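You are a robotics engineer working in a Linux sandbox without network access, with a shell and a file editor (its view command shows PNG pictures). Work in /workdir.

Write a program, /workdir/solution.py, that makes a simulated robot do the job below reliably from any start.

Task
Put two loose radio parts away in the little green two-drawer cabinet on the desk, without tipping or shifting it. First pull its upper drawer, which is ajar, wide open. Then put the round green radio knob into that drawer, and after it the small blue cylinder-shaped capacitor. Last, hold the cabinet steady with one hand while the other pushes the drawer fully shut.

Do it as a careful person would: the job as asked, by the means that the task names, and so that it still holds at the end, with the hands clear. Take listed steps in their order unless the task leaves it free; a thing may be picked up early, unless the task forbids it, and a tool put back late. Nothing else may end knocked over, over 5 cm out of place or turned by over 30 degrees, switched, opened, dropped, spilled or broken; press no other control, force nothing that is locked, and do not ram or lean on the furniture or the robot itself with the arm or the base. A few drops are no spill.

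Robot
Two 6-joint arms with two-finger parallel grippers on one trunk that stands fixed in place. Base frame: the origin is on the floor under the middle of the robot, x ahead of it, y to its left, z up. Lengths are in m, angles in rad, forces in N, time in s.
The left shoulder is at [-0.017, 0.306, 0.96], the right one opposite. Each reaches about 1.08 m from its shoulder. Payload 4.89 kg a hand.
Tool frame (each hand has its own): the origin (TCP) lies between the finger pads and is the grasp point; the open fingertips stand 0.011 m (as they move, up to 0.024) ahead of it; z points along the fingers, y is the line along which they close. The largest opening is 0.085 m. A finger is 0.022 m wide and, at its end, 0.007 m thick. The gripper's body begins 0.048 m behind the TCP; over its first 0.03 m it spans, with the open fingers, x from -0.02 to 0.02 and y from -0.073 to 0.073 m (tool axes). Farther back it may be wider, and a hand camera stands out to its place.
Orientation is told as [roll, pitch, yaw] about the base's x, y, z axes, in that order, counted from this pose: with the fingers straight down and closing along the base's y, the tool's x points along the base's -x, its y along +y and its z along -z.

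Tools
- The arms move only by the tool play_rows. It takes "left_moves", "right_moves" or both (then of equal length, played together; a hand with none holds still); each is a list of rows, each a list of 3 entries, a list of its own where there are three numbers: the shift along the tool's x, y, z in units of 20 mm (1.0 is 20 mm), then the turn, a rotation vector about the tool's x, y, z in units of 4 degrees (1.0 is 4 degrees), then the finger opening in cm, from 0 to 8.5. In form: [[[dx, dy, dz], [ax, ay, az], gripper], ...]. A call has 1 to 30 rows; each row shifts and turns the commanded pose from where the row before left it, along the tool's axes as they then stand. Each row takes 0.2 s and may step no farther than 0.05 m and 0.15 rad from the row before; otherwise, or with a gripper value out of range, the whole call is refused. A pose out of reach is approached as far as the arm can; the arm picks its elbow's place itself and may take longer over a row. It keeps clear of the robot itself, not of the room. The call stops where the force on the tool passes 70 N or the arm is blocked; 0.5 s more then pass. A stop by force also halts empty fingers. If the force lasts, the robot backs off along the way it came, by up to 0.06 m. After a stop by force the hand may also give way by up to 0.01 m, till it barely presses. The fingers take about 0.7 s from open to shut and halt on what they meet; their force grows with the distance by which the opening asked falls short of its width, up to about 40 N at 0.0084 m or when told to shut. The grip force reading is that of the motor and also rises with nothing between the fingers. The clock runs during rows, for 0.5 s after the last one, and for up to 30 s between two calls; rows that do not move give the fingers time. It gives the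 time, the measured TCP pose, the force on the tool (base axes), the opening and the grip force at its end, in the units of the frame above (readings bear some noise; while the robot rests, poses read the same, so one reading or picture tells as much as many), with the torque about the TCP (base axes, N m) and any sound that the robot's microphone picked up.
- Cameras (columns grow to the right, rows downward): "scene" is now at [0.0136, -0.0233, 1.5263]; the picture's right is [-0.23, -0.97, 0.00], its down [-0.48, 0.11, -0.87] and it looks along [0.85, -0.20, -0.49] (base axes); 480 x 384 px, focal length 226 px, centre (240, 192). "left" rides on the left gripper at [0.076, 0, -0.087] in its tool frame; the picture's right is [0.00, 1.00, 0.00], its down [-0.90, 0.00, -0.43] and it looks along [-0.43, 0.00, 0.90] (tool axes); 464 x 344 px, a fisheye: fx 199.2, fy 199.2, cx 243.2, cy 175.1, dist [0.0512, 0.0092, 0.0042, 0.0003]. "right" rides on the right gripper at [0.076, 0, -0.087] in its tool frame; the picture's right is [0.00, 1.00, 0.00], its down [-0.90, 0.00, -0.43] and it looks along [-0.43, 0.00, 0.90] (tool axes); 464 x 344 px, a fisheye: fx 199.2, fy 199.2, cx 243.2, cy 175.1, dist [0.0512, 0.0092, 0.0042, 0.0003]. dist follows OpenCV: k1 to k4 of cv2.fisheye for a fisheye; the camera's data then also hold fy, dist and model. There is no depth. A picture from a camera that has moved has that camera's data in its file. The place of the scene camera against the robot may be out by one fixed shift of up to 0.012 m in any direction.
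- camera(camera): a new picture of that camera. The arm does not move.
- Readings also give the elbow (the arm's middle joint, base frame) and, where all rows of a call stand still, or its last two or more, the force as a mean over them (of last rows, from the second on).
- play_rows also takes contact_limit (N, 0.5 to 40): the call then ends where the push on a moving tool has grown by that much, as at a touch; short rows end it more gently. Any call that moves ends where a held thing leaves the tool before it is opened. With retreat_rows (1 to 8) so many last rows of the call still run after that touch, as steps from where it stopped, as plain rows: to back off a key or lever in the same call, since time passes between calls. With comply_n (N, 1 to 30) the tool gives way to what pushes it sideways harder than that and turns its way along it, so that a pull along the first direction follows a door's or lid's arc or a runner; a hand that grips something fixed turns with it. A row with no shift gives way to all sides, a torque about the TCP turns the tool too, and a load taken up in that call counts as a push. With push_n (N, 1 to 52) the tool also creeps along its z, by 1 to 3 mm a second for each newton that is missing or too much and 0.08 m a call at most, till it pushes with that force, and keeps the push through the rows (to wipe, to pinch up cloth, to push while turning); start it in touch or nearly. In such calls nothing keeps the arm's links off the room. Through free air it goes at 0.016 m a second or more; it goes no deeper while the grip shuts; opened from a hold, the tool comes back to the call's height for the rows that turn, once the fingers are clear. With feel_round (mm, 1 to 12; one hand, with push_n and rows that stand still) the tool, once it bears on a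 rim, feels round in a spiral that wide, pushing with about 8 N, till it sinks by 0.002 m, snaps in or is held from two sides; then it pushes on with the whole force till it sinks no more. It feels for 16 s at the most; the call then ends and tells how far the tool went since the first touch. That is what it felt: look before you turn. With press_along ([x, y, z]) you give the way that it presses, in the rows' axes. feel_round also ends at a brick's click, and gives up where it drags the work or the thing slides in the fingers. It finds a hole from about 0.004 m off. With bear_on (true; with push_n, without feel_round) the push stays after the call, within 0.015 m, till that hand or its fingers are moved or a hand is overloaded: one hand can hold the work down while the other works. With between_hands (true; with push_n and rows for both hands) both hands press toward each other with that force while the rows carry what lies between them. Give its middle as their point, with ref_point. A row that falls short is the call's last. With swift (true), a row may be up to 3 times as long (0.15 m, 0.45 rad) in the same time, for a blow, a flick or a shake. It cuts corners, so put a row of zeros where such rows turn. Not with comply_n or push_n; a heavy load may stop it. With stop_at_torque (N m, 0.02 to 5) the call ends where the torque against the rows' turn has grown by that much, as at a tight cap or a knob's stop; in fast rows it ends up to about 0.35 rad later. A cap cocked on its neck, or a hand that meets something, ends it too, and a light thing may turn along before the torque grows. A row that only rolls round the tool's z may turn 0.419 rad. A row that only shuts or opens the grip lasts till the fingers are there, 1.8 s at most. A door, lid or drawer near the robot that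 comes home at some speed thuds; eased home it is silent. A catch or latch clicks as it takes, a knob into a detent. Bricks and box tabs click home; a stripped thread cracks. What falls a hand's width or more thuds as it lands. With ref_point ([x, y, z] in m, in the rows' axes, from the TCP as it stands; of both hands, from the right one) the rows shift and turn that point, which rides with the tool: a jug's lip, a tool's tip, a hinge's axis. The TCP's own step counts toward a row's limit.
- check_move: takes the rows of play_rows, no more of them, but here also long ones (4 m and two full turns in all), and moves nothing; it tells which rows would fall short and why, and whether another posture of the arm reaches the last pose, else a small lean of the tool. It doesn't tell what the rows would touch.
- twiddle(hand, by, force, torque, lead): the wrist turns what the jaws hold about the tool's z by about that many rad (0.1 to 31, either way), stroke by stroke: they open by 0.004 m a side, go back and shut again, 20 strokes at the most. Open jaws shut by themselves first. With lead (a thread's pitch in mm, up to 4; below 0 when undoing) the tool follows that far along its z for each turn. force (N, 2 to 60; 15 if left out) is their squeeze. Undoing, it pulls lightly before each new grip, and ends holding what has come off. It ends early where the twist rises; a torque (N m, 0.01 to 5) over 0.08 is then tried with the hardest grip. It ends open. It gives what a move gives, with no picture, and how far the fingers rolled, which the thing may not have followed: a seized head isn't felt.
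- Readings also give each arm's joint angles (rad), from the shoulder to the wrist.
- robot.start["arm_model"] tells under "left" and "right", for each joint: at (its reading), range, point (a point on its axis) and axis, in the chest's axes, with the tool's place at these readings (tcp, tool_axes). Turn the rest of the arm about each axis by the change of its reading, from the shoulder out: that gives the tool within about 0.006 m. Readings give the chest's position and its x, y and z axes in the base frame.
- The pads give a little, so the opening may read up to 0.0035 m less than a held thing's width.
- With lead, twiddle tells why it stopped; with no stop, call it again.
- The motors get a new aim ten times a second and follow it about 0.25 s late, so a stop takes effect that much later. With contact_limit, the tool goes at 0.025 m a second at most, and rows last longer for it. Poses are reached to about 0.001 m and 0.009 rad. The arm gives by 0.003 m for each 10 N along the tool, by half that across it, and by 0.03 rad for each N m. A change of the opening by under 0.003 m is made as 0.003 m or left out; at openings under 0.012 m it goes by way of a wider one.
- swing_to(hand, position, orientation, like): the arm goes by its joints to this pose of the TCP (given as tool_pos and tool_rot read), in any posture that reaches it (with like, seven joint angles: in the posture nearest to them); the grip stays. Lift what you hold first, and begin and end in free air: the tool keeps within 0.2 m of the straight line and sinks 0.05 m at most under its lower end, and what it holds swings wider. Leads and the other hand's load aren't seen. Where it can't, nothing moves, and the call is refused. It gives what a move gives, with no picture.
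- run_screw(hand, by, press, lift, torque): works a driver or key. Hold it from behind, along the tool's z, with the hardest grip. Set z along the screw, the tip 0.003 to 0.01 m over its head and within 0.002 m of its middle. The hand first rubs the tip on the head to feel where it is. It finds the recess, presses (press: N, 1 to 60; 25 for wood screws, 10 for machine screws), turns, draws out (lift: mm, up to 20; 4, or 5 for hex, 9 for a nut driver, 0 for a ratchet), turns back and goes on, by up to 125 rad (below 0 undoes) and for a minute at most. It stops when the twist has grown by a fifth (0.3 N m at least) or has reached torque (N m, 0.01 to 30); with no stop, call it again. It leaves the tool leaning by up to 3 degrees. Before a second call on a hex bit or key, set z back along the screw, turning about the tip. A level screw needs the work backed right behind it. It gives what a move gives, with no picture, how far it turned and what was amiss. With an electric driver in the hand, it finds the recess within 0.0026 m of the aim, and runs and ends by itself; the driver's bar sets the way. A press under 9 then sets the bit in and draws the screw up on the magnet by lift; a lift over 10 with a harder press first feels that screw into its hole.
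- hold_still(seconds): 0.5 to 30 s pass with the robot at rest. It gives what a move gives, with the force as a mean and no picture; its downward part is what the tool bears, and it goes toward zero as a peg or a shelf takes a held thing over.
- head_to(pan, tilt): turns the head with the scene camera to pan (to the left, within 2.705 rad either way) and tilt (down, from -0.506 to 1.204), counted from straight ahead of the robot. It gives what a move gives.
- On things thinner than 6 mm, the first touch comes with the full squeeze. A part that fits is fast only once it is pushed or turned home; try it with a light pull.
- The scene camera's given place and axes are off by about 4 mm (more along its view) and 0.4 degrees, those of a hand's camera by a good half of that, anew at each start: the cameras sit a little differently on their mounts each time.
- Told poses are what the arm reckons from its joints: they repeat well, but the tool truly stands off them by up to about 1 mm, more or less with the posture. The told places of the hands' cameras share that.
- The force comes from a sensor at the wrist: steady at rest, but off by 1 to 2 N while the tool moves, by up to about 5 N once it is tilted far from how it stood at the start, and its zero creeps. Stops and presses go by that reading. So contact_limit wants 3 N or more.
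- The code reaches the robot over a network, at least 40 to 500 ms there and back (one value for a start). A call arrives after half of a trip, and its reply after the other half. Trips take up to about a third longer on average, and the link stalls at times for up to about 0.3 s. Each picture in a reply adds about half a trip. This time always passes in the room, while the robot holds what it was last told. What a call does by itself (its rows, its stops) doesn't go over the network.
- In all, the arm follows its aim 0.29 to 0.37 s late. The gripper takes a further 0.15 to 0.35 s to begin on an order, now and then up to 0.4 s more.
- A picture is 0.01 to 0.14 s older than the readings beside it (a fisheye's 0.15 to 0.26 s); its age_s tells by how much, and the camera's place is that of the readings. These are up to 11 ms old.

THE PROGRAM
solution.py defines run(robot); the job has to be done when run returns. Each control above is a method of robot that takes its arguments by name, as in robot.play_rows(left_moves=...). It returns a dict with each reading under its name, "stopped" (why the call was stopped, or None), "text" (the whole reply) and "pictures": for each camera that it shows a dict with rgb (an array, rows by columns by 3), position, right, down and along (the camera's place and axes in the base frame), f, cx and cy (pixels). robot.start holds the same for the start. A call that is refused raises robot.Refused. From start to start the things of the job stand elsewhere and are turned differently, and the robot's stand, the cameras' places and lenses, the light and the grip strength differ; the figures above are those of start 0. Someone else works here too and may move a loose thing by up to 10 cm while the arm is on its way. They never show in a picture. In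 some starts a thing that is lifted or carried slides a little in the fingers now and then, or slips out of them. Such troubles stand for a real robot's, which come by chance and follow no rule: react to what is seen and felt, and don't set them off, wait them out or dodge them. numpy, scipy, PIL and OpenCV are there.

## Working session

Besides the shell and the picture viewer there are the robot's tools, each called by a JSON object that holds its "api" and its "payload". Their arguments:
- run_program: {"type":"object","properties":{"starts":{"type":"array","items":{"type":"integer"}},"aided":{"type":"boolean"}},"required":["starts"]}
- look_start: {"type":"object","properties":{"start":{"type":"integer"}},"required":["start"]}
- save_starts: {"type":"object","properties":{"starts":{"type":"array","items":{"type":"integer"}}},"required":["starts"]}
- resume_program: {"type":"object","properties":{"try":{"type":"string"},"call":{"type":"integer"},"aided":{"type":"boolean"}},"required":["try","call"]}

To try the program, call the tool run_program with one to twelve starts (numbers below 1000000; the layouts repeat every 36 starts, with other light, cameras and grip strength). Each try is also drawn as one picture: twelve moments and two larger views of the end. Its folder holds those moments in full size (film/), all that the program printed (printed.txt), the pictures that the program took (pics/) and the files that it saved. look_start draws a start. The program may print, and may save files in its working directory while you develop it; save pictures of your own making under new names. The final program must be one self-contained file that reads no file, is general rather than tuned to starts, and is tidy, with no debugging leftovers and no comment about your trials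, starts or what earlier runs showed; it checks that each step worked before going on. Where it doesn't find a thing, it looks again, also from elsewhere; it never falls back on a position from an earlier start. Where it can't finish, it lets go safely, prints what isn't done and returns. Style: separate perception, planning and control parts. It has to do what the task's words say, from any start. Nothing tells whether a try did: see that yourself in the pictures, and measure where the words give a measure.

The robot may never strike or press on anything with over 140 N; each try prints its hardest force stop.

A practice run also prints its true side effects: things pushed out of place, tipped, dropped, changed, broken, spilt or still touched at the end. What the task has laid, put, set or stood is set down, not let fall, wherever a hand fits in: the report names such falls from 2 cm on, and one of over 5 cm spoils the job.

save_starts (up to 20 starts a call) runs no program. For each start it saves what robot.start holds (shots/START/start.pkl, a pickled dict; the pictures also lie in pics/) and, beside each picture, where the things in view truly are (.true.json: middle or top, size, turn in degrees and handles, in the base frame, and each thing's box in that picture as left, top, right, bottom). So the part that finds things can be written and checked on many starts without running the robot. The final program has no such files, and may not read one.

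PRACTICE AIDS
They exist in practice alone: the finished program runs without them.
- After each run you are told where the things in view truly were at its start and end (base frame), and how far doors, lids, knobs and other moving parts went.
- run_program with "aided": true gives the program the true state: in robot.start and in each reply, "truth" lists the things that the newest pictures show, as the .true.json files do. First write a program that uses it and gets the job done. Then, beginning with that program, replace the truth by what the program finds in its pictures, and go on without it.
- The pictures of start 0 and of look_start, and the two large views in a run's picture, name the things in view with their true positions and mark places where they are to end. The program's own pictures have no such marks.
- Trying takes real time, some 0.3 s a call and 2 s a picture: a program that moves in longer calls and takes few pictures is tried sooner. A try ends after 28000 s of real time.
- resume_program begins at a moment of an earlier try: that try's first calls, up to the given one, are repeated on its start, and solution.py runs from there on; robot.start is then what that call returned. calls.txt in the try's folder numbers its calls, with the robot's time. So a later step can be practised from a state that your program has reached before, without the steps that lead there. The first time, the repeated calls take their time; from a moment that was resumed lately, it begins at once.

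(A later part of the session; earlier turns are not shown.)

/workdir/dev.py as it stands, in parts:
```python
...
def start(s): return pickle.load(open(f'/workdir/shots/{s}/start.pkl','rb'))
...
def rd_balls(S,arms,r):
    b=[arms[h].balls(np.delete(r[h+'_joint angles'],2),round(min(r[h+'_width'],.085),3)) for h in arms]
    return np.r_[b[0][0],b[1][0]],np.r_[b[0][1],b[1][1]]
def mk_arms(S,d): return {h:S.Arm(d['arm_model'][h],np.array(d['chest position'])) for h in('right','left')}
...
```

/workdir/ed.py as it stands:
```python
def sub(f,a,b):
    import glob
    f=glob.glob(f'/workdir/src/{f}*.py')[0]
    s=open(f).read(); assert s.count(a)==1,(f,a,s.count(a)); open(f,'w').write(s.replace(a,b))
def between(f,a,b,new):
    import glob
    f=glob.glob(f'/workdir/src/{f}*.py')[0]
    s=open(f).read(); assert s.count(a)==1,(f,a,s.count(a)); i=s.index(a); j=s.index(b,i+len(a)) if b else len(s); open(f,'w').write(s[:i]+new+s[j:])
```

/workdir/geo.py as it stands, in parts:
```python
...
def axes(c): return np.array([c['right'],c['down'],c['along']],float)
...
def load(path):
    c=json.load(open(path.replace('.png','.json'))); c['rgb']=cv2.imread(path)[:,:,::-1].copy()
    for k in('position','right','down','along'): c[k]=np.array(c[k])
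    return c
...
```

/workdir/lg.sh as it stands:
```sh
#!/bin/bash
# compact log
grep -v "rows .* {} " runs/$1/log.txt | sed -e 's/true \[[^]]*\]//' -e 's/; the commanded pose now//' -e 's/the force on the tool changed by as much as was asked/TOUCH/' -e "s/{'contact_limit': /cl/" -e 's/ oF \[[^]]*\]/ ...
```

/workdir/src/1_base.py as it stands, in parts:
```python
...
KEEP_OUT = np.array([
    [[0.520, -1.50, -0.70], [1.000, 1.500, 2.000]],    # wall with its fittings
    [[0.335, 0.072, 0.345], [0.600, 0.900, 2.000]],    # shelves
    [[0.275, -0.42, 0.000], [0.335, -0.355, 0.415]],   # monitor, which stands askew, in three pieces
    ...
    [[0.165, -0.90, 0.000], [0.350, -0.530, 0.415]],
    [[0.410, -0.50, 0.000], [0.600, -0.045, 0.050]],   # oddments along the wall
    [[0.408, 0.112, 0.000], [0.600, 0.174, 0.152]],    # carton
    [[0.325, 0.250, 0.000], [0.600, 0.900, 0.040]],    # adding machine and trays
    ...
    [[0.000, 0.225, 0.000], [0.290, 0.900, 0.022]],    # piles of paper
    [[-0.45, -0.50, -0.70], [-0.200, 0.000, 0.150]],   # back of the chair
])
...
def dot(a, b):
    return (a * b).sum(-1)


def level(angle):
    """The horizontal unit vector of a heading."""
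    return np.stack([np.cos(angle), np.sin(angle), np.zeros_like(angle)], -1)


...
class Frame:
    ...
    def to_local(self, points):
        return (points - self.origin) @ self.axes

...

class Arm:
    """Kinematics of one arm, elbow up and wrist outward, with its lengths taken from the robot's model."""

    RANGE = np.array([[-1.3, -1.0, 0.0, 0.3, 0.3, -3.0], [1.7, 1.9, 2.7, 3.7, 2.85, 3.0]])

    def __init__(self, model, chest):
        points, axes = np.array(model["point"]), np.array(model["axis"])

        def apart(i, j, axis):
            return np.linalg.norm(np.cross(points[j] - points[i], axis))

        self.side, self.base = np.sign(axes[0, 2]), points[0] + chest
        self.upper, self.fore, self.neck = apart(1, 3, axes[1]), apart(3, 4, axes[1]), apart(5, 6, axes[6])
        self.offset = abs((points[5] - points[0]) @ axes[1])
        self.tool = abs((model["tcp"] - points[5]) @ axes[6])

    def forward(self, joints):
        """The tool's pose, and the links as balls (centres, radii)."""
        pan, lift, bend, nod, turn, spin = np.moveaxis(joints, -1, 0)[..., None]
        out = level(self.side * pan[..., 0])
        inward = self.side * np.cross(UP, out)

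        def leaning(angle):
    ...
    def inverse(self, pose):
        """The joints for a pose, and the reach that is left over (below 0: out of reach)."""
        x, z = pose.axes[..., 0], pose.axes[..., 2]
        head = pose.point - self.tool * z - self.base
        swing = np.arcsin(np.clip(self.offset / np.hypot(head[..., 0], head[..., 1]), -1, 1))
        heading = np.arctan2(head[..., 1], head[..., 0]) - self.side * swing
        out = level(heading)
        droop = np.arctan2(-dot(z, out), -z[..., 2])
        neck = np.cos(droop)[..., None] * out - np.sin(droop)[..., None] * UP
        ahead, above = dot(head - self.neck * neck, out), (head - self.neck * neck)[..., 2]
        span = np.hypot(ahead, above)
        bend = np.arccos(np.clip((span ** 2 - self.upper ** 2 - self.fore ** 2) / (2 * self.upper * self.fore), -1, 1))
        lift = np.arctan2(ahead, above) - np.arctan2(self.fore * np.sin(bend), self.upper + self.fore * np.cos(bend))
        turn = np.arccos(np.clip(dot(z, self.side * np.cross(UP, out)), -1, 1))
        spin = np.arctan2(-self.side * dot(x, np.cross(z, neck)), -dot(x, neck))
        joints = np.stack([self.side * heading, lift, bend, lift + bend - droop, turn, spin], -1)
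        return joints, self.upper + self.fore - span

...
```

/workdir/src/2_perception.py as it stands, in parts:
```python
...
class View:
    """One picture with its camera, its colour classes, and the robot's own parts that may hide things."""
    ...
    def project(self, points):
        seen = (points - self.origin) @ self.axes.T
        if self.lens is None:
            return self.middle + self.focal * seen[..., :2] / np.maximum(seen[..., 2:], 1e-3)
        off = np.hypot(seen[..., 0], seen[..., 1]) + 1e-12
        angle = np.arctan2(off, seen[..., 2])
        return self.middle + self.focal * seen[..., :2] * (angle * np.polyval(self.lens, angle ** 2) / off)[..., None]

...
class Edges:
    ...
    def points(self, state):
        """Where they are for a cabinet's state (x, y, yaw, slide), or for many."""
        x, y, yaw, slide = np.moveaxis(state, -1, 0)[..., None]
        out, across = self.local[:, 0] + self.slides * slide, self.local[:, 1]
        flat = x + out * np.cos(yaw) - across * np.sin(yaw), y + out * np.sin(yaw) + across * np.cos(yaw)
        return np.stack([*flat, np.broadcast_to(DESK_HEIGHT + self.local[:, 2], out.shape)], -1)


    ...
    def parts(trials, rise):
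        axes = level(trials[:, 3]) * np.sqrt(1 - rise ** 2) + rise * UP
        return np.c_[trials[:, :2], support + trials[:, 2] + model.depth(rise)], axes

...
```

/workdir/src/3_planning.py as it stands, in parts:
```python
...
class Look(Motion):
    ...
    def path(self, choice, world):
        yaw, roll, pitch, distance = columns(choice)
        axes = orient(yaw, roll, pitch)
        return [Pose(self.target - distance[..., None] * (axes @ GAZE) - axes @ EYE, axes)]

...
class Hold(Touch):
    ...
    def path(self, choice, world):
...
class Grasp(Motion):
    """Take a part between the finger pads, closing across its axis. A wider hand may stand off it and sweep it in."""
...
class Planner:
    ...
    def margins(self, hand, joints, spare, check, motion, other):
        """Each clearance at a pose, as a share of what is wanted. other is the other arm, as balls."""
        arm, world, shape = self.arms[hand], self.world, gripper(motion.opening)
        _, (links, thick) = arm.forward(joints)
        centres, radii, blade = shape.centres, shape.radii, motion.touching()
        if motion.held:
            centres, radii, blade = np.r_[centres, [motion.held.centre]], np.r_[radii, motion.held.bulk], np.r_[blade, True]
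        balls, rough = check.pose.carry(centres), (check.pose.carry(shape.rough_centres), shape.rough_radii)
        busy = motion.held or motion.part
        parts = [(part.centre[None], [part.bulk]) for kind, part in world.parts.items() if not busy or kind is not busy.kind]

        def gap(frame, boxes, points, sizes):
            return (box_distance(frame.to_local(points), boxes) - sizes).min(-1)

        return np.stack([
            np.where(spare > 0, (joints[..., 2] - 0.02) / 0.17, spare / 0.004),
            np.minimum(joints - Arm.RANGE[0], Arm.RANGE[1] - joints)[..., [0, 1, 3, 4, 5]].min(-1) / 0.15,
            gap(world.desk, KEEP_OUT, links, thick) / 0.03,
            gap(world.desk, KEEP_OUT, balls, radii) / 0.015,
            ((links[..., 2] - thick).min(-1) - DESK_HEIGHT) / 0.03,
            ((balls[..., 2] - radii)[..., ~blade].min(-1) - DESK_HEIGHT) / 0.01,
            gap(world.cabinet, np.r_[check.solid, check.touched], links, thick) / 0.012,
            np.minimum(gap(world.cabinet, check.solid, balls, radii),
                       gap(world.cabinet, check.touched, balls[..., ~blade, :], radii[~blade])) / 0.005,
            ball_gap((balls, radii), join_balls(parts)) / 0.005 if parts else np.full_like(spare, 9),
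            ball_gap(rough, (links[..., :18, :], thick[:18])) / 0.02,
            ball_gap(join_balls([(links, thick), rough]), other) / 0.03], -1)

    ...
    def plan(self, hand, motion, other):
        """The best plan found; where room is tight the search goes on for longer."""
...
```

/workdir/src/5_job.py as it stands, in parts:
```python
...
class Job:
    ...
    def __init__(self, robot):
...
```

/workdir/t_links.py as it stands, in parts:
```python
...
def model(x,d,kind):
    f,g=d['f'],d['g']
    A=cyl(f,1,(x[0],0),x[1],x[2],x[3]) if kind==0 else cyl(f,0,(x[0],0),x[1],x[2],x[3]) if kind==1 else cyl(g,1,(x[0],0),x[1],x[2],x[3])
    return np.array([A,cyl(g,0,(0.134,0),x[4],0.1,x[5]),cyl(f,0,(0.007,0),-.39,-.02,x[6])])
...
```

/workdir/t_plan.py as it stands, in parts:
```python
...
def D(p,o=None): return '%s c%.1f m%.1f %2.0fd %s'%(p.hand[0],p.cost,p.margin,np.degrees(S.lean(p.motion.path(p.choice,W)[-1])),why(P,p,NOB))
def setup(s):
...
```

View /workdir/v/a.png

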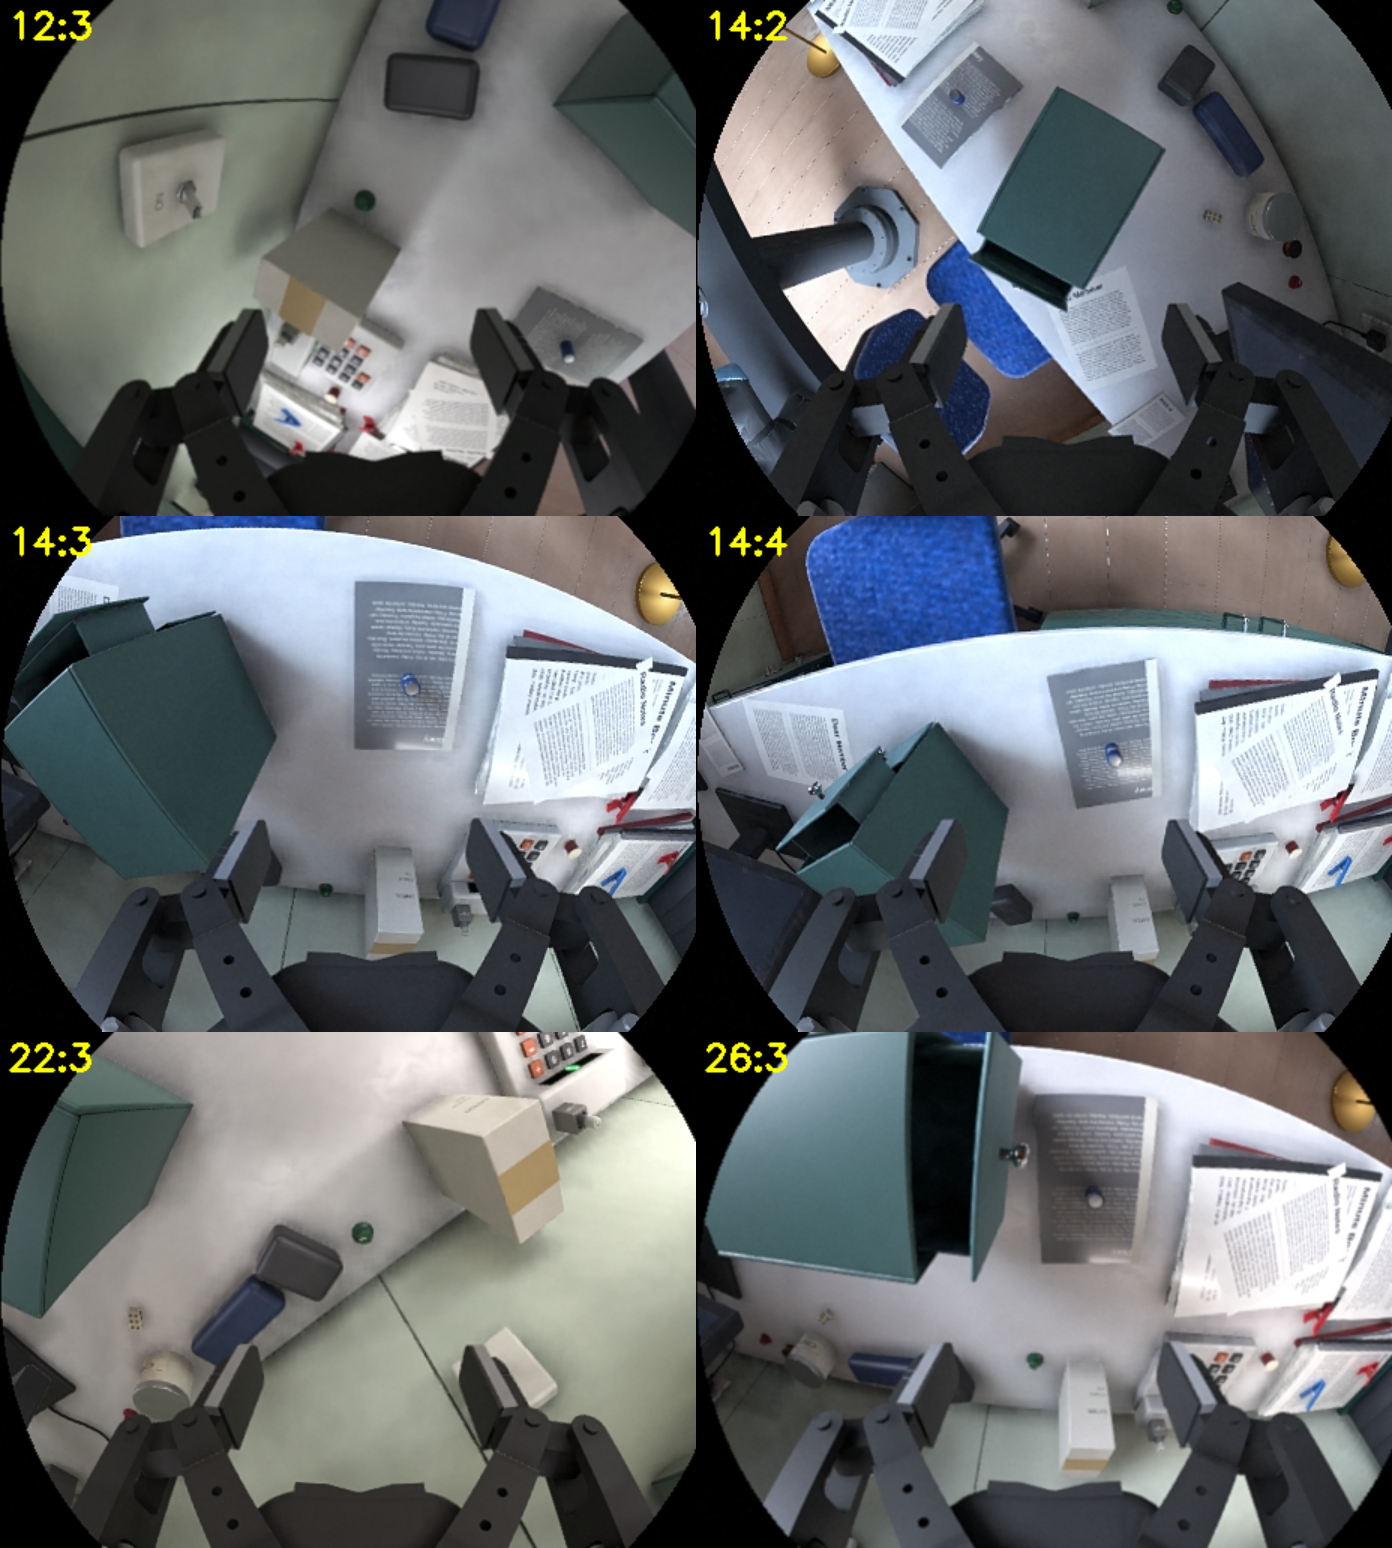

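```bash
cd /workdir; python - <<'E'
import pickle,json
K=json.load(open('knobs.json'))
sh=pickle.load(open('runs/018_start6/shots.pkl','rb'))
K['6']=next(s['truth']['radio knob']['centre'] for s in sh if 'radio knob' in s['truth'])
json.dump(K,open('knobs.json','w'))
import t_plan as T,numpy as np
S=T.S
for s in range(36):
    W,P,rest=T.setup(s)
    if S.KNOB not in W.parts: print(s,'?'); continue
    a=P.arms['right']; k=W.parts[S.KNOB].centre
    print('%2d'%s,'desk',W.desk.origin[:2].round(3),round(W.desk.yaw,2),'knob desk',W.desk.to_local(k)[:2].round(3),'r %.3f l %.3f'%(np.linalg.norm((k-a.base)),np.linalg.norm((k-P.arms['left'].base))),'cab',W.desk.to_local(W.cabinet.origin)[:2].round(3),'%4.0f'%np.degrees(W.cabinet.yaw-W.desk.yaw),'knob in cab',W.cabinet.to_local(k)[:2].round(3))
d=T.start(0); print(d['arm_model']['right'])
E
./lg.sh 021_start26 | sed -n '/>> pick_up/,$p' | head -50
```

```text
 0 desk [ 0.635 -0.253] 0.0 knob desk [0.313 0.063] r 0.943 l 1.099 cab [ 0.229 -0.101] -155 knob in cab [-0.146 -0.113]
 1 desk [ 0.585 -0.253] 0.0 knob desk [0.363 0.065] r 0.943 l 1.098 cab [ 0.147 -0.081]   74 knob in cab [ 0.2   -0.167]
 2 desk [ 0.585 -0.253] 0.0 knob desk [0.364 0.145] r 0.967 l 1.057 cab [ 0.273 -0.088] -158 knob in cab [-0.172 -0.181]
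 3 desk [ 0.585 -0.253] 0.0 knob desk [ 0.355 -0.105] r 0.908 l 1.194 cab [ 0.146 -0.092] -108 knob in cab [-0.052  0.203]
 4 desk [ 0.585 -0.253] 0.0 knob desk [0.167 0.011] r 0.747 l 0.982 cab [ 0.13  -0.156]  158 knob in cab [ 0.028 -0.169]
 5 desk [ 0.585 -0.253] 0.0 knob desk [0.34 0.06] r 0.920 l 1.082 cab [ 0.282 -0.1  ]   57 knob in cab [0.166 0.039]
 6 desk [0.733 0.022] 0.79 knob desk [ 0.344 -0.091] r 1.181 l 1.028 cab [ 0.167 -0.142] -158 knob in cab [-0.184  0.019]
 7 desk [0.592 0.235] 0.79 knob desk [0.384 0.049] r 1.250 l 0.808 cab [ 0.203 -0.092] -192 knob in cab [-0.148 -0.176]
 8 desk [ 0.585 -0.253] 0.0 knob desk [ 0.274 -0.067] r 0.834 l 1.110 cab [ 0.174 -0.133]   86 knob in cab [ 0.073 -0.095]
 9 desk [ 0.585 -0.253] 0.0 knob desk [0.429 0.062] r 1.005 l 1.154 cab [ 0.32  -0.028]   96 knob in cab [ 0.078 -0.118]
10 desk [ 0.585 -0.253] 0.0 knob desk [0.321 0.15 ] r 0.929 l 1.018 cab [ 0.168 -0.117]   47 knob in cab [0.3   0.069]
11 desk [ 0.585 -0.253] 0.0 knob desk [0.519 0.02 ] r 1.083 l 1.250 cab [ 0.109 -0.102] -138 knob in cab [-0.387  0.183]
12 desk [ 0.585 -0.253] 0.0 knob desk [0.481 0.08 ] r 1.058 l 1.188 cab [ 0.265 -0.171]  173 knob in cab [-0.184 -0.275]
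13 desk [ 0.585 -0.253] 0.0 knob desk [ 0.363 -0.033] r 0.924 l 1.155 cab [ 0.221 -0.081]  146 knob in cab [-0.091 -0.119]
14 desk [ 0.585 -0.253] 0.0 knob desk [0.547 0.042] r 1.113 l 1.263 cab [ 0.192 -0.127] -155 knob in cab [-0.393 -0.003]
15 desk [ 0.585 -0.253] 0.0 knob desk [ 0.302 -0.094] r 0.858 l 1.149 cab [ 0.167 -0.145]   30 knob in cab [ 0.142 -0.024]
16 desk [ 0.585 -0.253] 0.0 knob desk [0.282 0.008] r 0.854 l 1.068 cab [ 0.074 -0.128]  -54 knob in cab [0.012 0.248]
17 desk [ 0.585 -0.303] 0.0 knob desk [0.341 0.171] r 0.938 l 1.050 cab [ 0.187 -0.137] -157 knob in cab [-0.261 -0.224]
18 desk [ 0.585 -0.303] 0.0 knob desk [0.365 0.194] r 0.967 l 1.058 cab [ 0.317 -0.139]   71 knob in cab [0.331 0.062]
19 desk [ 0.585 -0.303] 0.0 knob desk [ 0.119 -0.002] r 0.689 l 0.994 cab [ 0.135 -0.14 ]  -93 knob in cab [-0.137 -0.022]
20 desk [ 0.585 -0.253] 0.0 knob desk [0.261 0.053] r 0.844 l 1.024 cab [ 0.104 -0.102]  113 knob in cab [ 0.081 -0.205]
21 desk [ 0.585 -0.253] 0.0 knob desk [ 0.299 -0.021] r 0.864 l 1.099 cab [ 0.184 -0.084]   83 knob in cab [ 0.077 -0.106]
22 desk [ 0.585 -0.253] 0.0 knob desk [0.495 0.002] r 1.056 l 1.240 cab [ 0.205 -0.126] -162 knob in cab [-0.315 -0.033]
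23 desk [0.663 0.164] 0.79 knob desk [0.354 0.018] r 1.213 l 0.868 cab [ 0.182 -0.122] -177 knob in cab [-0.18  -0.131]
24 desk [ 0.585 -0.253] 0.0 knob desk [0.356 0.152] r 0.962 l 1.046 cab [ 0.13  -0.122]  -35 knob in cab [0.027 0.354]
25 desk [ 0.585 -0.253] 0.0 knob desk [0.276 0.043] r 0.856 l 1.042 cab [ 0.111 -0.142] -116 knob in cab [-0.238  0.068]
26 desk [ 0.635 -0.253] 0.0 knob desk [0.414 0.062] r 1.038 l 1.183 cab [ 0.084 -0.083]   88 knob in cab [ 0.157 -0.324]
27 desk [ 0.585 -0.253] 0.0 knob desk [0.446 0.042] r 1.017 l 1.178 cab [ 0.163 -0.15 ] -159 knob in cab [-0.333 -0.079]
28 desk [ 0.585 -0.303] 0.0 knob desk [0.426 0.02 ] r 0.985 l 1.202 cab [ 0.117 -0.051]    7 knob in cab [0.315 0.034]
29 desk [ 0.585 -0.303] 0.0 knob desk [0.349 0.072] r 0.920 l 1.111 cab [ 0.246 -0.084]   65 knob in cab [ 0.185 -0.027]
30 desk [ 0.585 -0.253] 0.0 knob desk [ 0.323 -0.014] r 0.889 l 1.113 cab [ 0.198 -0.136] -122 knob in cab [-0.17   0.041]
31 desk [ 0.585 -0.253] 0.0 knob desk [0.455 0.039] r 1.025 l 1.187 cab [ 0.214 -0.118]    3 knob in cab [0.248 0.146]
32 desk [ 0.585 -0.253] 0.0 knob desk [0.33  0.206] r 0.958 l 0.998 cab [ 0.223 -0.17 ]  177 knob in cab [-0.086 -0.381]
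33 desk [ 0.635 -0.253] 0.0 knob desk [ 0.373 -0.135] r 0.973 l 1.264 cab [ 0.204 -0.133]   38 knob in cab [ 0.132 -0.105]
34 desk [ 0.585 -0.303] 0.0 knob desk [0.265 0.157] r 0.864 l 0.996 cab [ 0.207 -0.091] -117 knob in cab [-0.248 -0.06 ]
35 desk [ 0.585 -0.253] 0.0 knob desk [ 0.104 -0.009] r 0.684 l 0.953 cab [ 0.09 -0.14]   32 knob in cab [0.082 0.103]
{'at': [-0.3639, -0.25133, 0.0, 1.6996, 1.44723, 1.57115, -0.36442], 'range': [[-2.96706, 2.96706], [-1.65806, 1.95477], [0.0, 0.0], [0.03491, 2.86234], [-1.15192, 4.76475], [-2.96706, 2.96706], [-3.05433, 3.05433]], 'point': [[0.06, -0.42, 0.0], [0.1091, -0.291, 0.0], [0.1091, -0.291, 0.0], [-0.0362, -0.3759, 0.4117], [0.3273, -0.5143, 0.4596], [0.3725, -0.3956, 0.4596], [0.4659, -0.4312, 0.3595]], 'axis': [[0.0, 0.0, 1.0], [0.3559, 0.9345, 0.0], [0.0, 0.0, 0.0], [0.3559, 0.9345, 0.0], [-0.3559, -0.9345, 0.0], [-0.9345, 0.3559, 0.0011], [-0.0011, 0.0001, -1.0]], 'slides': [False, False, False, False, False, False, False], 'tcp': [0.4657, -0.4312, 0.2174], 'tool_axes': [[-1.0, -0.0006, 0.0011], [-0.0006, 1.0, 0.0001], [-0.0011, 0.0001, -1.0]]}
 100.7 >> pick_up (real 182)
 109.0      rows right 10 cl6.0} [1.0305, -0.2199, 0.8486] F [-0.77, -1.28, -0.57] w 0.0541  
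 115.9      rows right 4 cl6.0} [1.0345, -0.2127, 0.8154] F [0.03, -0.74, -0.42] w 0.0541  
 118.4 >> inspect (real 210)
 118.4   picture 10 right
 118.4    fit_part 2 0.83 knob [ 1.0485 -0.193   0.7435] up err [-0.5 -2.   0.5] tilt 0
 118.4    put 1.00 knob [ 1.0485 -0.193   0.7435] up err [-0.5 -2.   0.5] tilt 0
 118.4      rows right 3 cl6.0} [1.0394, -0.2091, 0.8] F [-0.5, -0.79, -0.69] w 0.0541  
 120.4      rows right 14 cl6.0} [1.0442, -0.2023, 0.7671] F [-0.59, -1.42, -0.16] w 0.0541  
 130.1      rows right 1 cl12.0} [1.0389, -0.2093, 0.8002] F [-0.5, -1.1, -0.7] w 0.0  
 136.7 !! pick_up the knob is not in the fingers
 136.7 >> find knob (real 243)
 136.7    plan right Look c0.0 m7.09 [ 0.29   0.016 -0.188  0.28 ]
 143.8   picture 11 right
 143.8    put 0.35 knob [ 1.1265 -0.1565  0.7435] up err [10.5  1.5 -1.5] tilt 105
 143.8 >> sight knob (real 257)
 143.8    plan right Look c0.6 m2.37 [-1.339  0.469  0.302  0.4  ]
 149.7   picture 12 right
 149.7    put 0.69 knob [ 1.1174 -0.1566  0.7435] up err [ 1.4  1.4 -1.5] tilt 105
 149.7    put 0.86 capacitor [ 0.7789 -0.1524  0.749 ] up err [-1.1 -2.4 -6. ] tilt 0
 149.7    plan right Grasp c291.1 m-3.78 [-2.441  0.129  0.963  0.008  0.006  0.699  0.091]
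 149.7    plan right Grasp c295.2 m-3.53 [-2.647 -0.035  0.978  0.008 -0.019  0.179  0.166]
 149.7    plan left Grasp c981.3 m-29.43 [-0.562  0.066 -0.936 -0.008 -0.003  0.871  0.188]
 149.7    plan left Grasp c966.2 m-28.68 [ 2.465 -0.077  0.97   0.008 -0.016  0.989  0.13 ]
 149.7    plan right Grasp c294.7 m-4.00 [ 0.701 -0.157 -0.936 -0.008 -0.003  0.756  0.123]
 149.7    plan right Grasp c302.7 m-3.15 [-2.387  0.028  0.965  0.008  0.02   0.29   0.188]
 149.7    plan left Grasp c973.9 m-29.07 [ 2.492 -0.155  0.981  0.008 -0.002  0.721  0.214]
 149.7    plan left Grasp c981.1 m-29.34 [-0.506 -0.177 -0.949 -0.008  0.013  1.     0.219]
 149.7 >> find knob (real 275)
 149.7 >> sight knob (real 275)
 149.7    plan right Look c0.6 m2.37 [-1.54   0.401  0.401  0.397]
 159.7   picture 13 right
 159.7    put 0.65 knob [ 1.1179 -0.1574  0.7435] up err [ 1.9  0.6 -1.5] tilt 105
 159.7    put 0.84 capacitor [ 0.7775 -0.1524  0.749 ] up err [-2.5 -2.4 -6. ] tilt 0
 159.7    plan right Grasp c289.8 m-3.91 [-2.641 -0.071  0.968  0.008 -0.006  0.832  0.171]
 159.7    plan right Grasp c306.9 m-3.82 [ 0.727 -0.2   -0.936 -0.008  0.     0.015  0.076]
 159.7    plan left Grasp c983.4 m-29.40 [-0.613  0.138 -0.939 -0.008  0.005  0.941  0.11 ]
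 159.7    plan left Grasp c979.0 m-29.21 [ 2.519 -0.107  0.979  0.008 -0.006  0.661  0.189]
 159.7    plan right Grasp c293.6 m-4.02 [ 0.706 -0.2   -0.938 -0.008  0.001  1.     0.183]
 159.7    plan right Grasp c302.8 m-3.18 [-2.395  0.05   0.966  0.008  0.017  0.014  0.131]
 159.7    plan left Grasp c981.2 m-29.30 [-0.641  0.128 -0.947 -0.008  0.006  0.703  0.215]
 159.7    plan left Grasp c974.5 m-29.08 [-0.702  0.034 -0.938 -0.008  0.019  0.854  0.112]
 159.7 >> find knob (real 299)
 159.7 >> sight knob (real 299)
 159.7    plan right Look c0.5 m2.42 [-1.001  0.485  0.092  0.393]
 169.8   picture 14 right
 169.8    put 0.64 knob [ 1.1181 -0.1569  0.7435] up err [ 2.1  1.1 -1.5] tilt 105
 169.8    put 0.89 capacitor [ 0.7814 -0.1532  0.749 ] up err [ 1.4 -3.2 -6. ] tilt 0
 169.8    plan right Grasp c296.9 m-4.16 [-2.526  0.131  0.968  0.008 -0.005  0.167  0.205]
 169.8    plan right Grasp c311.9 m-3.20 [ 0.765 -0.04  -0.935 -0.008 -0.018  0.581  0.079]
```

```bash
cd /workdir; python - <<'E'
import pickle,glob
for d in ['runs/018_start1','runs/018_start18','runs/010_start1','runs/010_start18']:
    sh=pickle.load(open(d+'/shots.pkl','rb'))
    print(d,[(round(s['reading']['time_s']),s['truth'].get('radio knob',{}).get('centre')) for s in sh][:14])
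from dev import *
import cv2,json
S=load(); K=json.load(open('knobs.json'))
ims=[]
for s in (14,11,12,22,9,26):
    d=start(s); arms=mk_arms(S,d); row=[]
    for c in ('scene','right','left'):
        v=S.View(d['pictures'][c],rd_balls(S,arms,d)); p=v.project(np.array(K[str(s)]))
        im=cv2.copyMakeBorder(np.array(d['pictures'][c]['rgb'],np.uint8),200,200,200,200,0)
        x,y=np.int32(np.clip(p,-150,500))+200
        cr=cv2.resize(im[y-30:y+30,x-30:x+30],None,fx=4,fy=4,interpolation=cv2.INTER_CUBIC); cv2.circle(cr,(120,120),20,(255,0,0),1); cv2.putText(cr,f'{s} {c}',(5,20),0,.6,(255,255,0),2); row.append(cr)
    ims.append(np.vstack(row))
cv2.imwrite('v/a.png',np.hstack(ims)[...,::-1])
E
```

```text
runs/018_start1 [(7, [0.948, -0.188, 0.743]), (14, [0.948, -0.188, 0.743]), (20, [0.948, -0.188, 0.743]), (62, [0.948, -0.188, 0.743]), (70, [0.948, -0.188, 0.743]), (99, [0.948, -0.188, 0.743]), (105, [0.948, -0.188, 0.743]), (110, [0.948, -0.188, 0.743]), (141, [0.885, -0.226, 0.743]), (148, [0.885, -0.226, 0.743]), (181, [0.885, -0.226, 0.743]), (208, [0.774, -0.2, 0.973]), (231, [0.763, -0.166, 0.855]), (234, [0.763, -0.166, 0.855])]
runs/018_start18 [(6, [0.95, -0.109, 0.743]), (13, [0.95, -0.109, 0.743]), (19, [0.95, -0.109, 0.743]), (39, [0.95, -0.109, 0.743]), (67, [0.95, -0.109, 0.743]), (83, [0.95, -0.109, 0.743]), (102, [0.85, -0.111, 0.743]), (106, [0.85, -0.111, 0.743]), (124, [0.85, -0.111, 0.743]), (157, [0.947, -0.309, 0.977]), (182, [0.974, -0.296, 0.855]), (190, [0.974, -0.296, 0.855]), (207, [0.974, -0.296, 0.855]), (230, [0.974, -0.296, 0.855])]
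runs/010_start1 [(7, [0.948, -0.188, 0.743]), (14, [0.948, -0.188, 0.743]), (20, [0.948, -0.188, 0.743]), (27, [0.948, -0.188, 0.743]), (47, [0.948, -0.188, 0.743]), (55, [0.948, -0.188, 0.743]), (82, [0.948, -0.188, 0.743]), (88, [0.948, -0.188, 0.743]), (94, [0.948, -0.188, 0.743]), (110, [0.948, -0.188, 0.743]), (133, [0.941, -0.202, 0.745]), (136, [0.941, -0.202, 0.745]), (139, [0.941, -0.202, 0.745]), (162, [0.941, -0.202, 0.745])]
runs/010_start18 [(6, [0.95, -0.109, 0.743]), (14, [0.95, -0.109, 0.743]), (20, [0.95, -0.109, 0.743]), (35, [0.95, -0.109, 0.743]), (62, [0.95, -0.109, 0.743]), (68, [0.95, -0.109, 0.743]), (76, [0.95, -0.109, 0.743]), (92, [0.95, -0.109, 0.743]), (118, [0.957, -0.329, 0.976]), (140, [0.959, -0.332, 0.855]), (144, [0.959, -0.332, 0.855]), (160, [0.959, -0.332, 0.855]), (186, [0.959, -0.332, 0.855]), (210, [0.959, -0.332, 0.855])]
```

View /workdir/v/a.png

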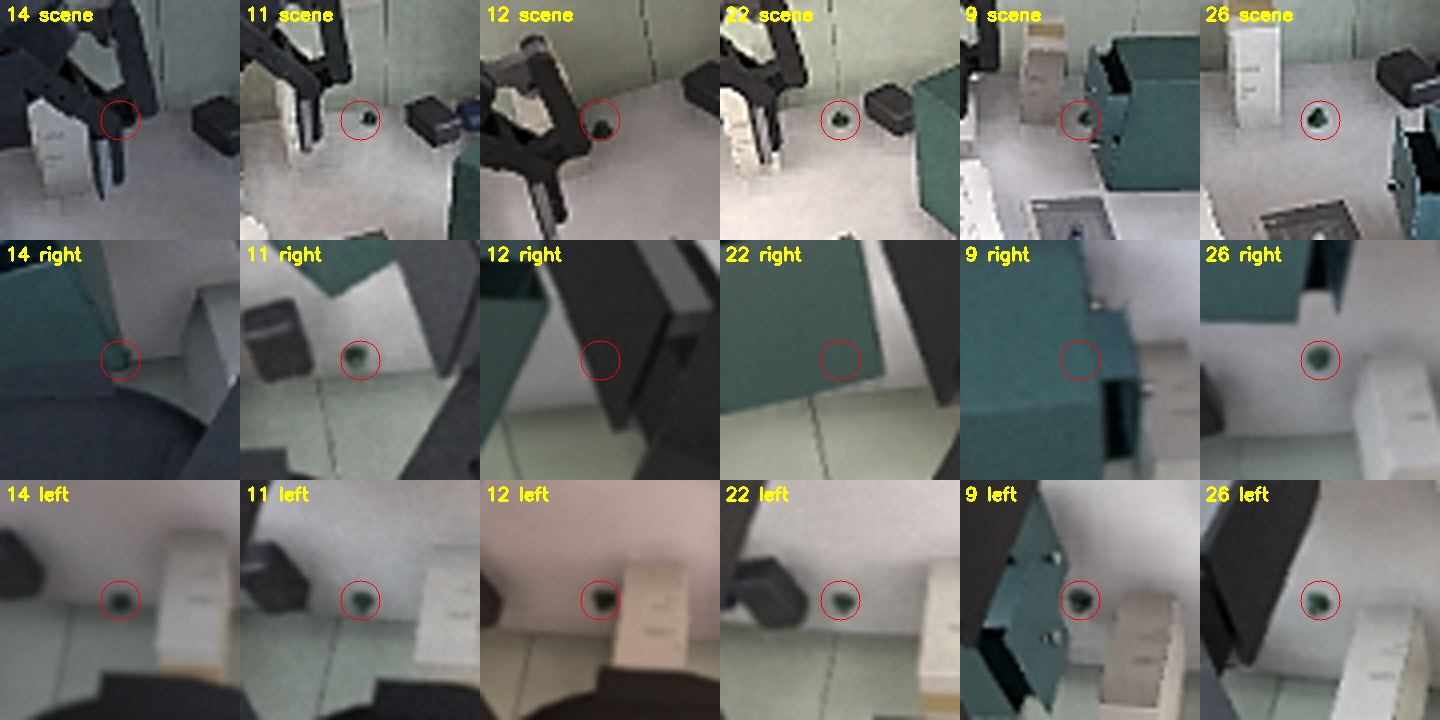

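```bash
cd /workdir; cp -r src keep/src_021; python - <<'E'
from ed import *
between(1,'class Arm:','    def __init__(self, model, chest)','''class Arm:
    """Kinematics of one arm, wrist outward, with its lengths taken from the robot's model.

    As a rule its elbow is up and its forearm lies on the outer side of the hand. Turned over, the shoulder
    faces backward and the arm reaches over its own head, which brings the forearm to the inner side.
    """

    # For each posture and joint: its lowest and highest angle, and how far inside of them it should stay.
    RANGES = {False: np.array([[-1.3, -1.0, 0.0, 0.3, 0.3, -3.0], [1.7, 1.9, 2.7, 3.7, 2.85, 3.0], [0.15] * 6]),
              True: np.array([[-2.96, -1.655, 0.0, 0.8, -2.85, -3.0], [-1.8, 0.3, 2.7, 4.7, -0.3, 3.0], [0.04, 0.02] + [0.15] * 4])}

''')
sub(1,'''        self.tool = abs((model["tcp"] - points[5]) @ axes[6])
''','''        self.tool = abs((model["tcp"] - points[5]) @ axes[6])
        self.over = False

    def room(self, joints):
        """How far the joints, but for the elbow, are from their limits, as a share of what is wanted."""
        low, high, wanted = self.RANGES[self.over]
        return np.delete(np.minimum(joints - low, high - joints) / wanted, 2, -1).min(-1)
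''')
between(1,'''        heading = np.arctan2(head[..., 1], head[..., 0]) - self.side * swing''','''        neck = np.cos(droop)''','''        heading = np.arctan2(head[..., 1], head[..., 0]) - self.side * (np.pi - swing if self.over else swing)
        out, way = level(heading), -1 if self.over else 1
        droop = np.arctan2(-dot(z, out), -z[..., 2]) - np.pi * self.over
''')
sub(1,'turn = np.arccos(np.clip(dot(z, self.side','turn = way * np.arccos(np.clip(dot(z, self.side')
sub(3,'np.minimum(joints - Arm.RANGE[0], Arm.RANGE[1] - joints)[..., [0, 1, 3, 4, 5]].min(-1) / 0.15','arm.room(joints)')
between(1,'    [[0.520, -1.50','    [[0.335, 0.072','''    [[0.562, -1.50, -0.70], [1.000, 1.500, 2.000]],    # wall
    [[0.515, -1.50, 0.170], [1.000, 1.500, 2.000]],    # its fittings
''')
between(1,'    [[0.410, -0.50, 0.000]','    [[0.408, 0.112','''    [[0.418, -0.118, 0.00], [0.515, -0.038, 0.045]],   # paperweight
    [[0.442, -0.275, 0.00], [0.510, -0.118, 0.036]],   # spectacle case
    [[0.425, -0.480, 0.00], [0.515, -0.310, 0.070]],   # tin and oddments
''')
sub(1,'[0.600, 0.174, 0.152]],    # carton','[0.522, 0.174, 0.152]],    # carton')
sub(1,'[-0.200, 0.000, 0.150]]','[-0.200, 0.000, 0.095]]')
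E
cat > t_g2.py <<'E'
import t_plan as T,sys,numpy as np,time
S=T.S
for s in map(int,sys.argv[1:]):
    W,P,rest=T.setup(s); a=P.arms['right']
    for over in (False,True):
        a.over=over
        ps=[P.plan('right',S.Grasp(W.parts[S.KNOB],o),rest['left']) for o in S.Grasp.OPENINGS]
        p=max(ps,key=lambda p:p.margin); j=a.inverse(p.motion.path(p.choice,W)[-1])[0]
        pose=a.forward(j)[0]; tk=p.motion.path(p.choice,W)[-1]
        print(s,'over' if over else 'norm',p.motion.opening,T.D(p),p.choice.round(2),j.round(2),'fk %.4f %.4f'%(np.abs(pose.point-tk.point).max(),np.abs(pose.axes-tk.axes).max()),flush=True)
E
export OMP_NUM_THREADS=1 OPENBLAS_NUM_THREADS=1; (timeout 500 python t_g2.py 9 11 12 14 22 > /tmp/a.txt &  timeout 500 python t_g2.py 26 27 28 31 33 > /tmp/b.txt; wait); cat /tmp/a.txt /tmp/b.txt
```

```text
9 norm 0.054 r c232.0 m-4.4 59d cabH-4.4,cabL-1.0,furnH-0.9 [2.78 0.12 1.03 0.01 0.01 0.63 0.2 ] [ 0.25  1.42  0.72  3.06  2.14 -2.89] fk 0.0000 0.0000
9 over 0.082 r c203.2 m-2.5 39d furnH-2.5,cabH-1.7,reach-0.9 [-1.04  0.13 -0.67 -0.01 -0.    0.81  0.22] [-2.6  -1.59  0.    1.44 -0.9   1.59] fk 0.0004 0.0000
11 norm 0.054 r c95.7 m-2.5 44d cabL-2.5,furnH0.2 [-2.4   0.14  0.76  0.01  0.    0.72  0.08] [-0.05  1.53  0.28  2.47  1.14  2.44] fk 0.0000 0.0000
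11 over 0.082 r c43.8 m-0.7 34d reach-0.7,furnH0.3,joint0.4 [ 0.21  0.06 -0.59 -0.01 -0.02  0.15  0.2 ] [-2.81 -1.63  0.    0.92 -1.55  0.13] fk 0.0027 0.0000
12 norm 0.054 r c83.6 m-2.2 52d furnH-2.2,cabL0.5,furnL0.6 [-0.04 -0.2  -0.88 -0.01  0.01  1.    0.22] [ 0.18  1.46  0.55  2.88  1.86 -0.01] fk 0.0000 0.0000
12 over 0.054 r c37.8 m-0.5 32d reach-0.5,furnH0.2,joint0.4 [ 0.75  0.01 -0.57 -0.01  0.    0.21  0.22] [-2.83 -1.62  0.    1.01 -1.81 -0.37] fk 0.0018 0.0000
14 norm 0.082 r c254.1 m-5.0 57d cabL-5.0,reach-2.0,furnH-0.1 [-2.56  0.03  1.    0.01  0.02  0.35  0.18] [-0.03  1.75  0.    2.65  1.09  2.75] fk 0.0079 0.0000
14 over 0.054 r c239.2 m-2.9 47d reach-2.9,joint-1.7,furnH-1.1 [-2.98  0.08  0.81  0.01  0.01  0.17  0.21] [-2.77 -1.69  0.    0.66 -1.37 -3.05] fk 0.0107 0.0000
22 norm 0.054 r c113.4 m-3.1 28d cabL-3.1,furnH0.3,reach0.5 [-2.34  0.18  0.47  0.    0.    0.42  0.18] [-0.02  1.55  0.1   2.1   1.35  2.33] fk 0.0000 0.0000
22 over 0.054 r c94.4 m-1.7 28d cabL-1.7,reach-0.1,furnL0.0 [-0.19  0.02 -0.49 -0.    0.    0.26  0.21] [-2.79 -1.6   0.    1.1  -1.34  0.5 ] fk 0.0002 0.0000
26 norm 0.082 r c1.4 m1.3 48d  [-2.04  0.    0.84 -0.    0.    0.21  0.16] [-0.08  1.5   0.33  2.23  0.81  2.12] fk 0.0000 0.0000
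26 over 0.082 r c39.3 m-0.2 20d reach-0.2,cabL-0.0,furnH0.1 [ 0.76 -0.05 -0.34 -0.01 -0.02  0.65  0.22] [-2.79 -1.57  0.    1.24 -1.66 -0.4 ] fk 0.0006 0.0000
27 norm 0.082 r c16.8 m0.1 13d cabL0.1,reach0.4,furnH0.6 [ 1.01 -0.11 -0.21 -0.01 -0.01  0.82  0.21] [ 0.05  1.5   0.09  1.8   1.46 -0.96] fk 0.0000 0.0000
27 over 0.082 r c3.7 m0.7 18d reach0.7 [ 0.85 -0.06 -0.31 -0.   -0.    0.54  0.22] [-2.82 -1.62  0.13  1.35 -1.67 -0.52] fk 0.0000 0.0000
28 norm 0.082 r c1.5 m1.2 15d  [-2.03  0.06  0.26  0.    0.    0.95  0.18] [-0.05  1.36  0.38  1.89  1.35  1.98] fk 0.0000 0.0000
28 over 0.082 r c4.8 m0.7 10d cabL0.7,reach0.8,furnL1.0 [ 0.98 -0.12 -0.13  0.    0.01  1.    0.22] [-2.86 -1.61  0.16  1.51 -1.57 -0.71] fk 0.0000 0.0000
31 norm 0.082 r c55.7 m-1.2 60d furnH-1.2,deskL0.4,cabL0.4 [ 2.46  0.02  1.05  0.   -0.02  0.96  0.21] [ 0.24  1.55  0.44  2.8   2.34 -2.58] fk 0.0000 0.0000
31 over 0.082 r c24.8 m0.1 15d cabL0.1,furnH0.2,reach0.4 [ 0.76 -0.11 -0.24 -0.01 -0.01  0.85  0.22] [-2.79 -1.6   0.09  1.37 -1.56 -0.42] fk 0.0000 0.0000
33 norm 0.082 r c9.5 m0.4 11d cabL0.4,furnL0.5,cabH0.8 [-2.98 -0.1   0.16  0.   -0.01  0.97  0.22] [-0.16  1.35  0.37  1.84  1.42  2.84] fk 0.0000 0.0000
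33 over 0.082 r c79.0 m-0.8  9d joint-0.8,cabL-0.7,cabH0.2 [-3.01 -0.02  0.15 -0.   -0.02  0.97  0.21] [-2.99 -1.67  0.29  1.61 -1.58 -3.12] fk 0.0000 0.0000
```

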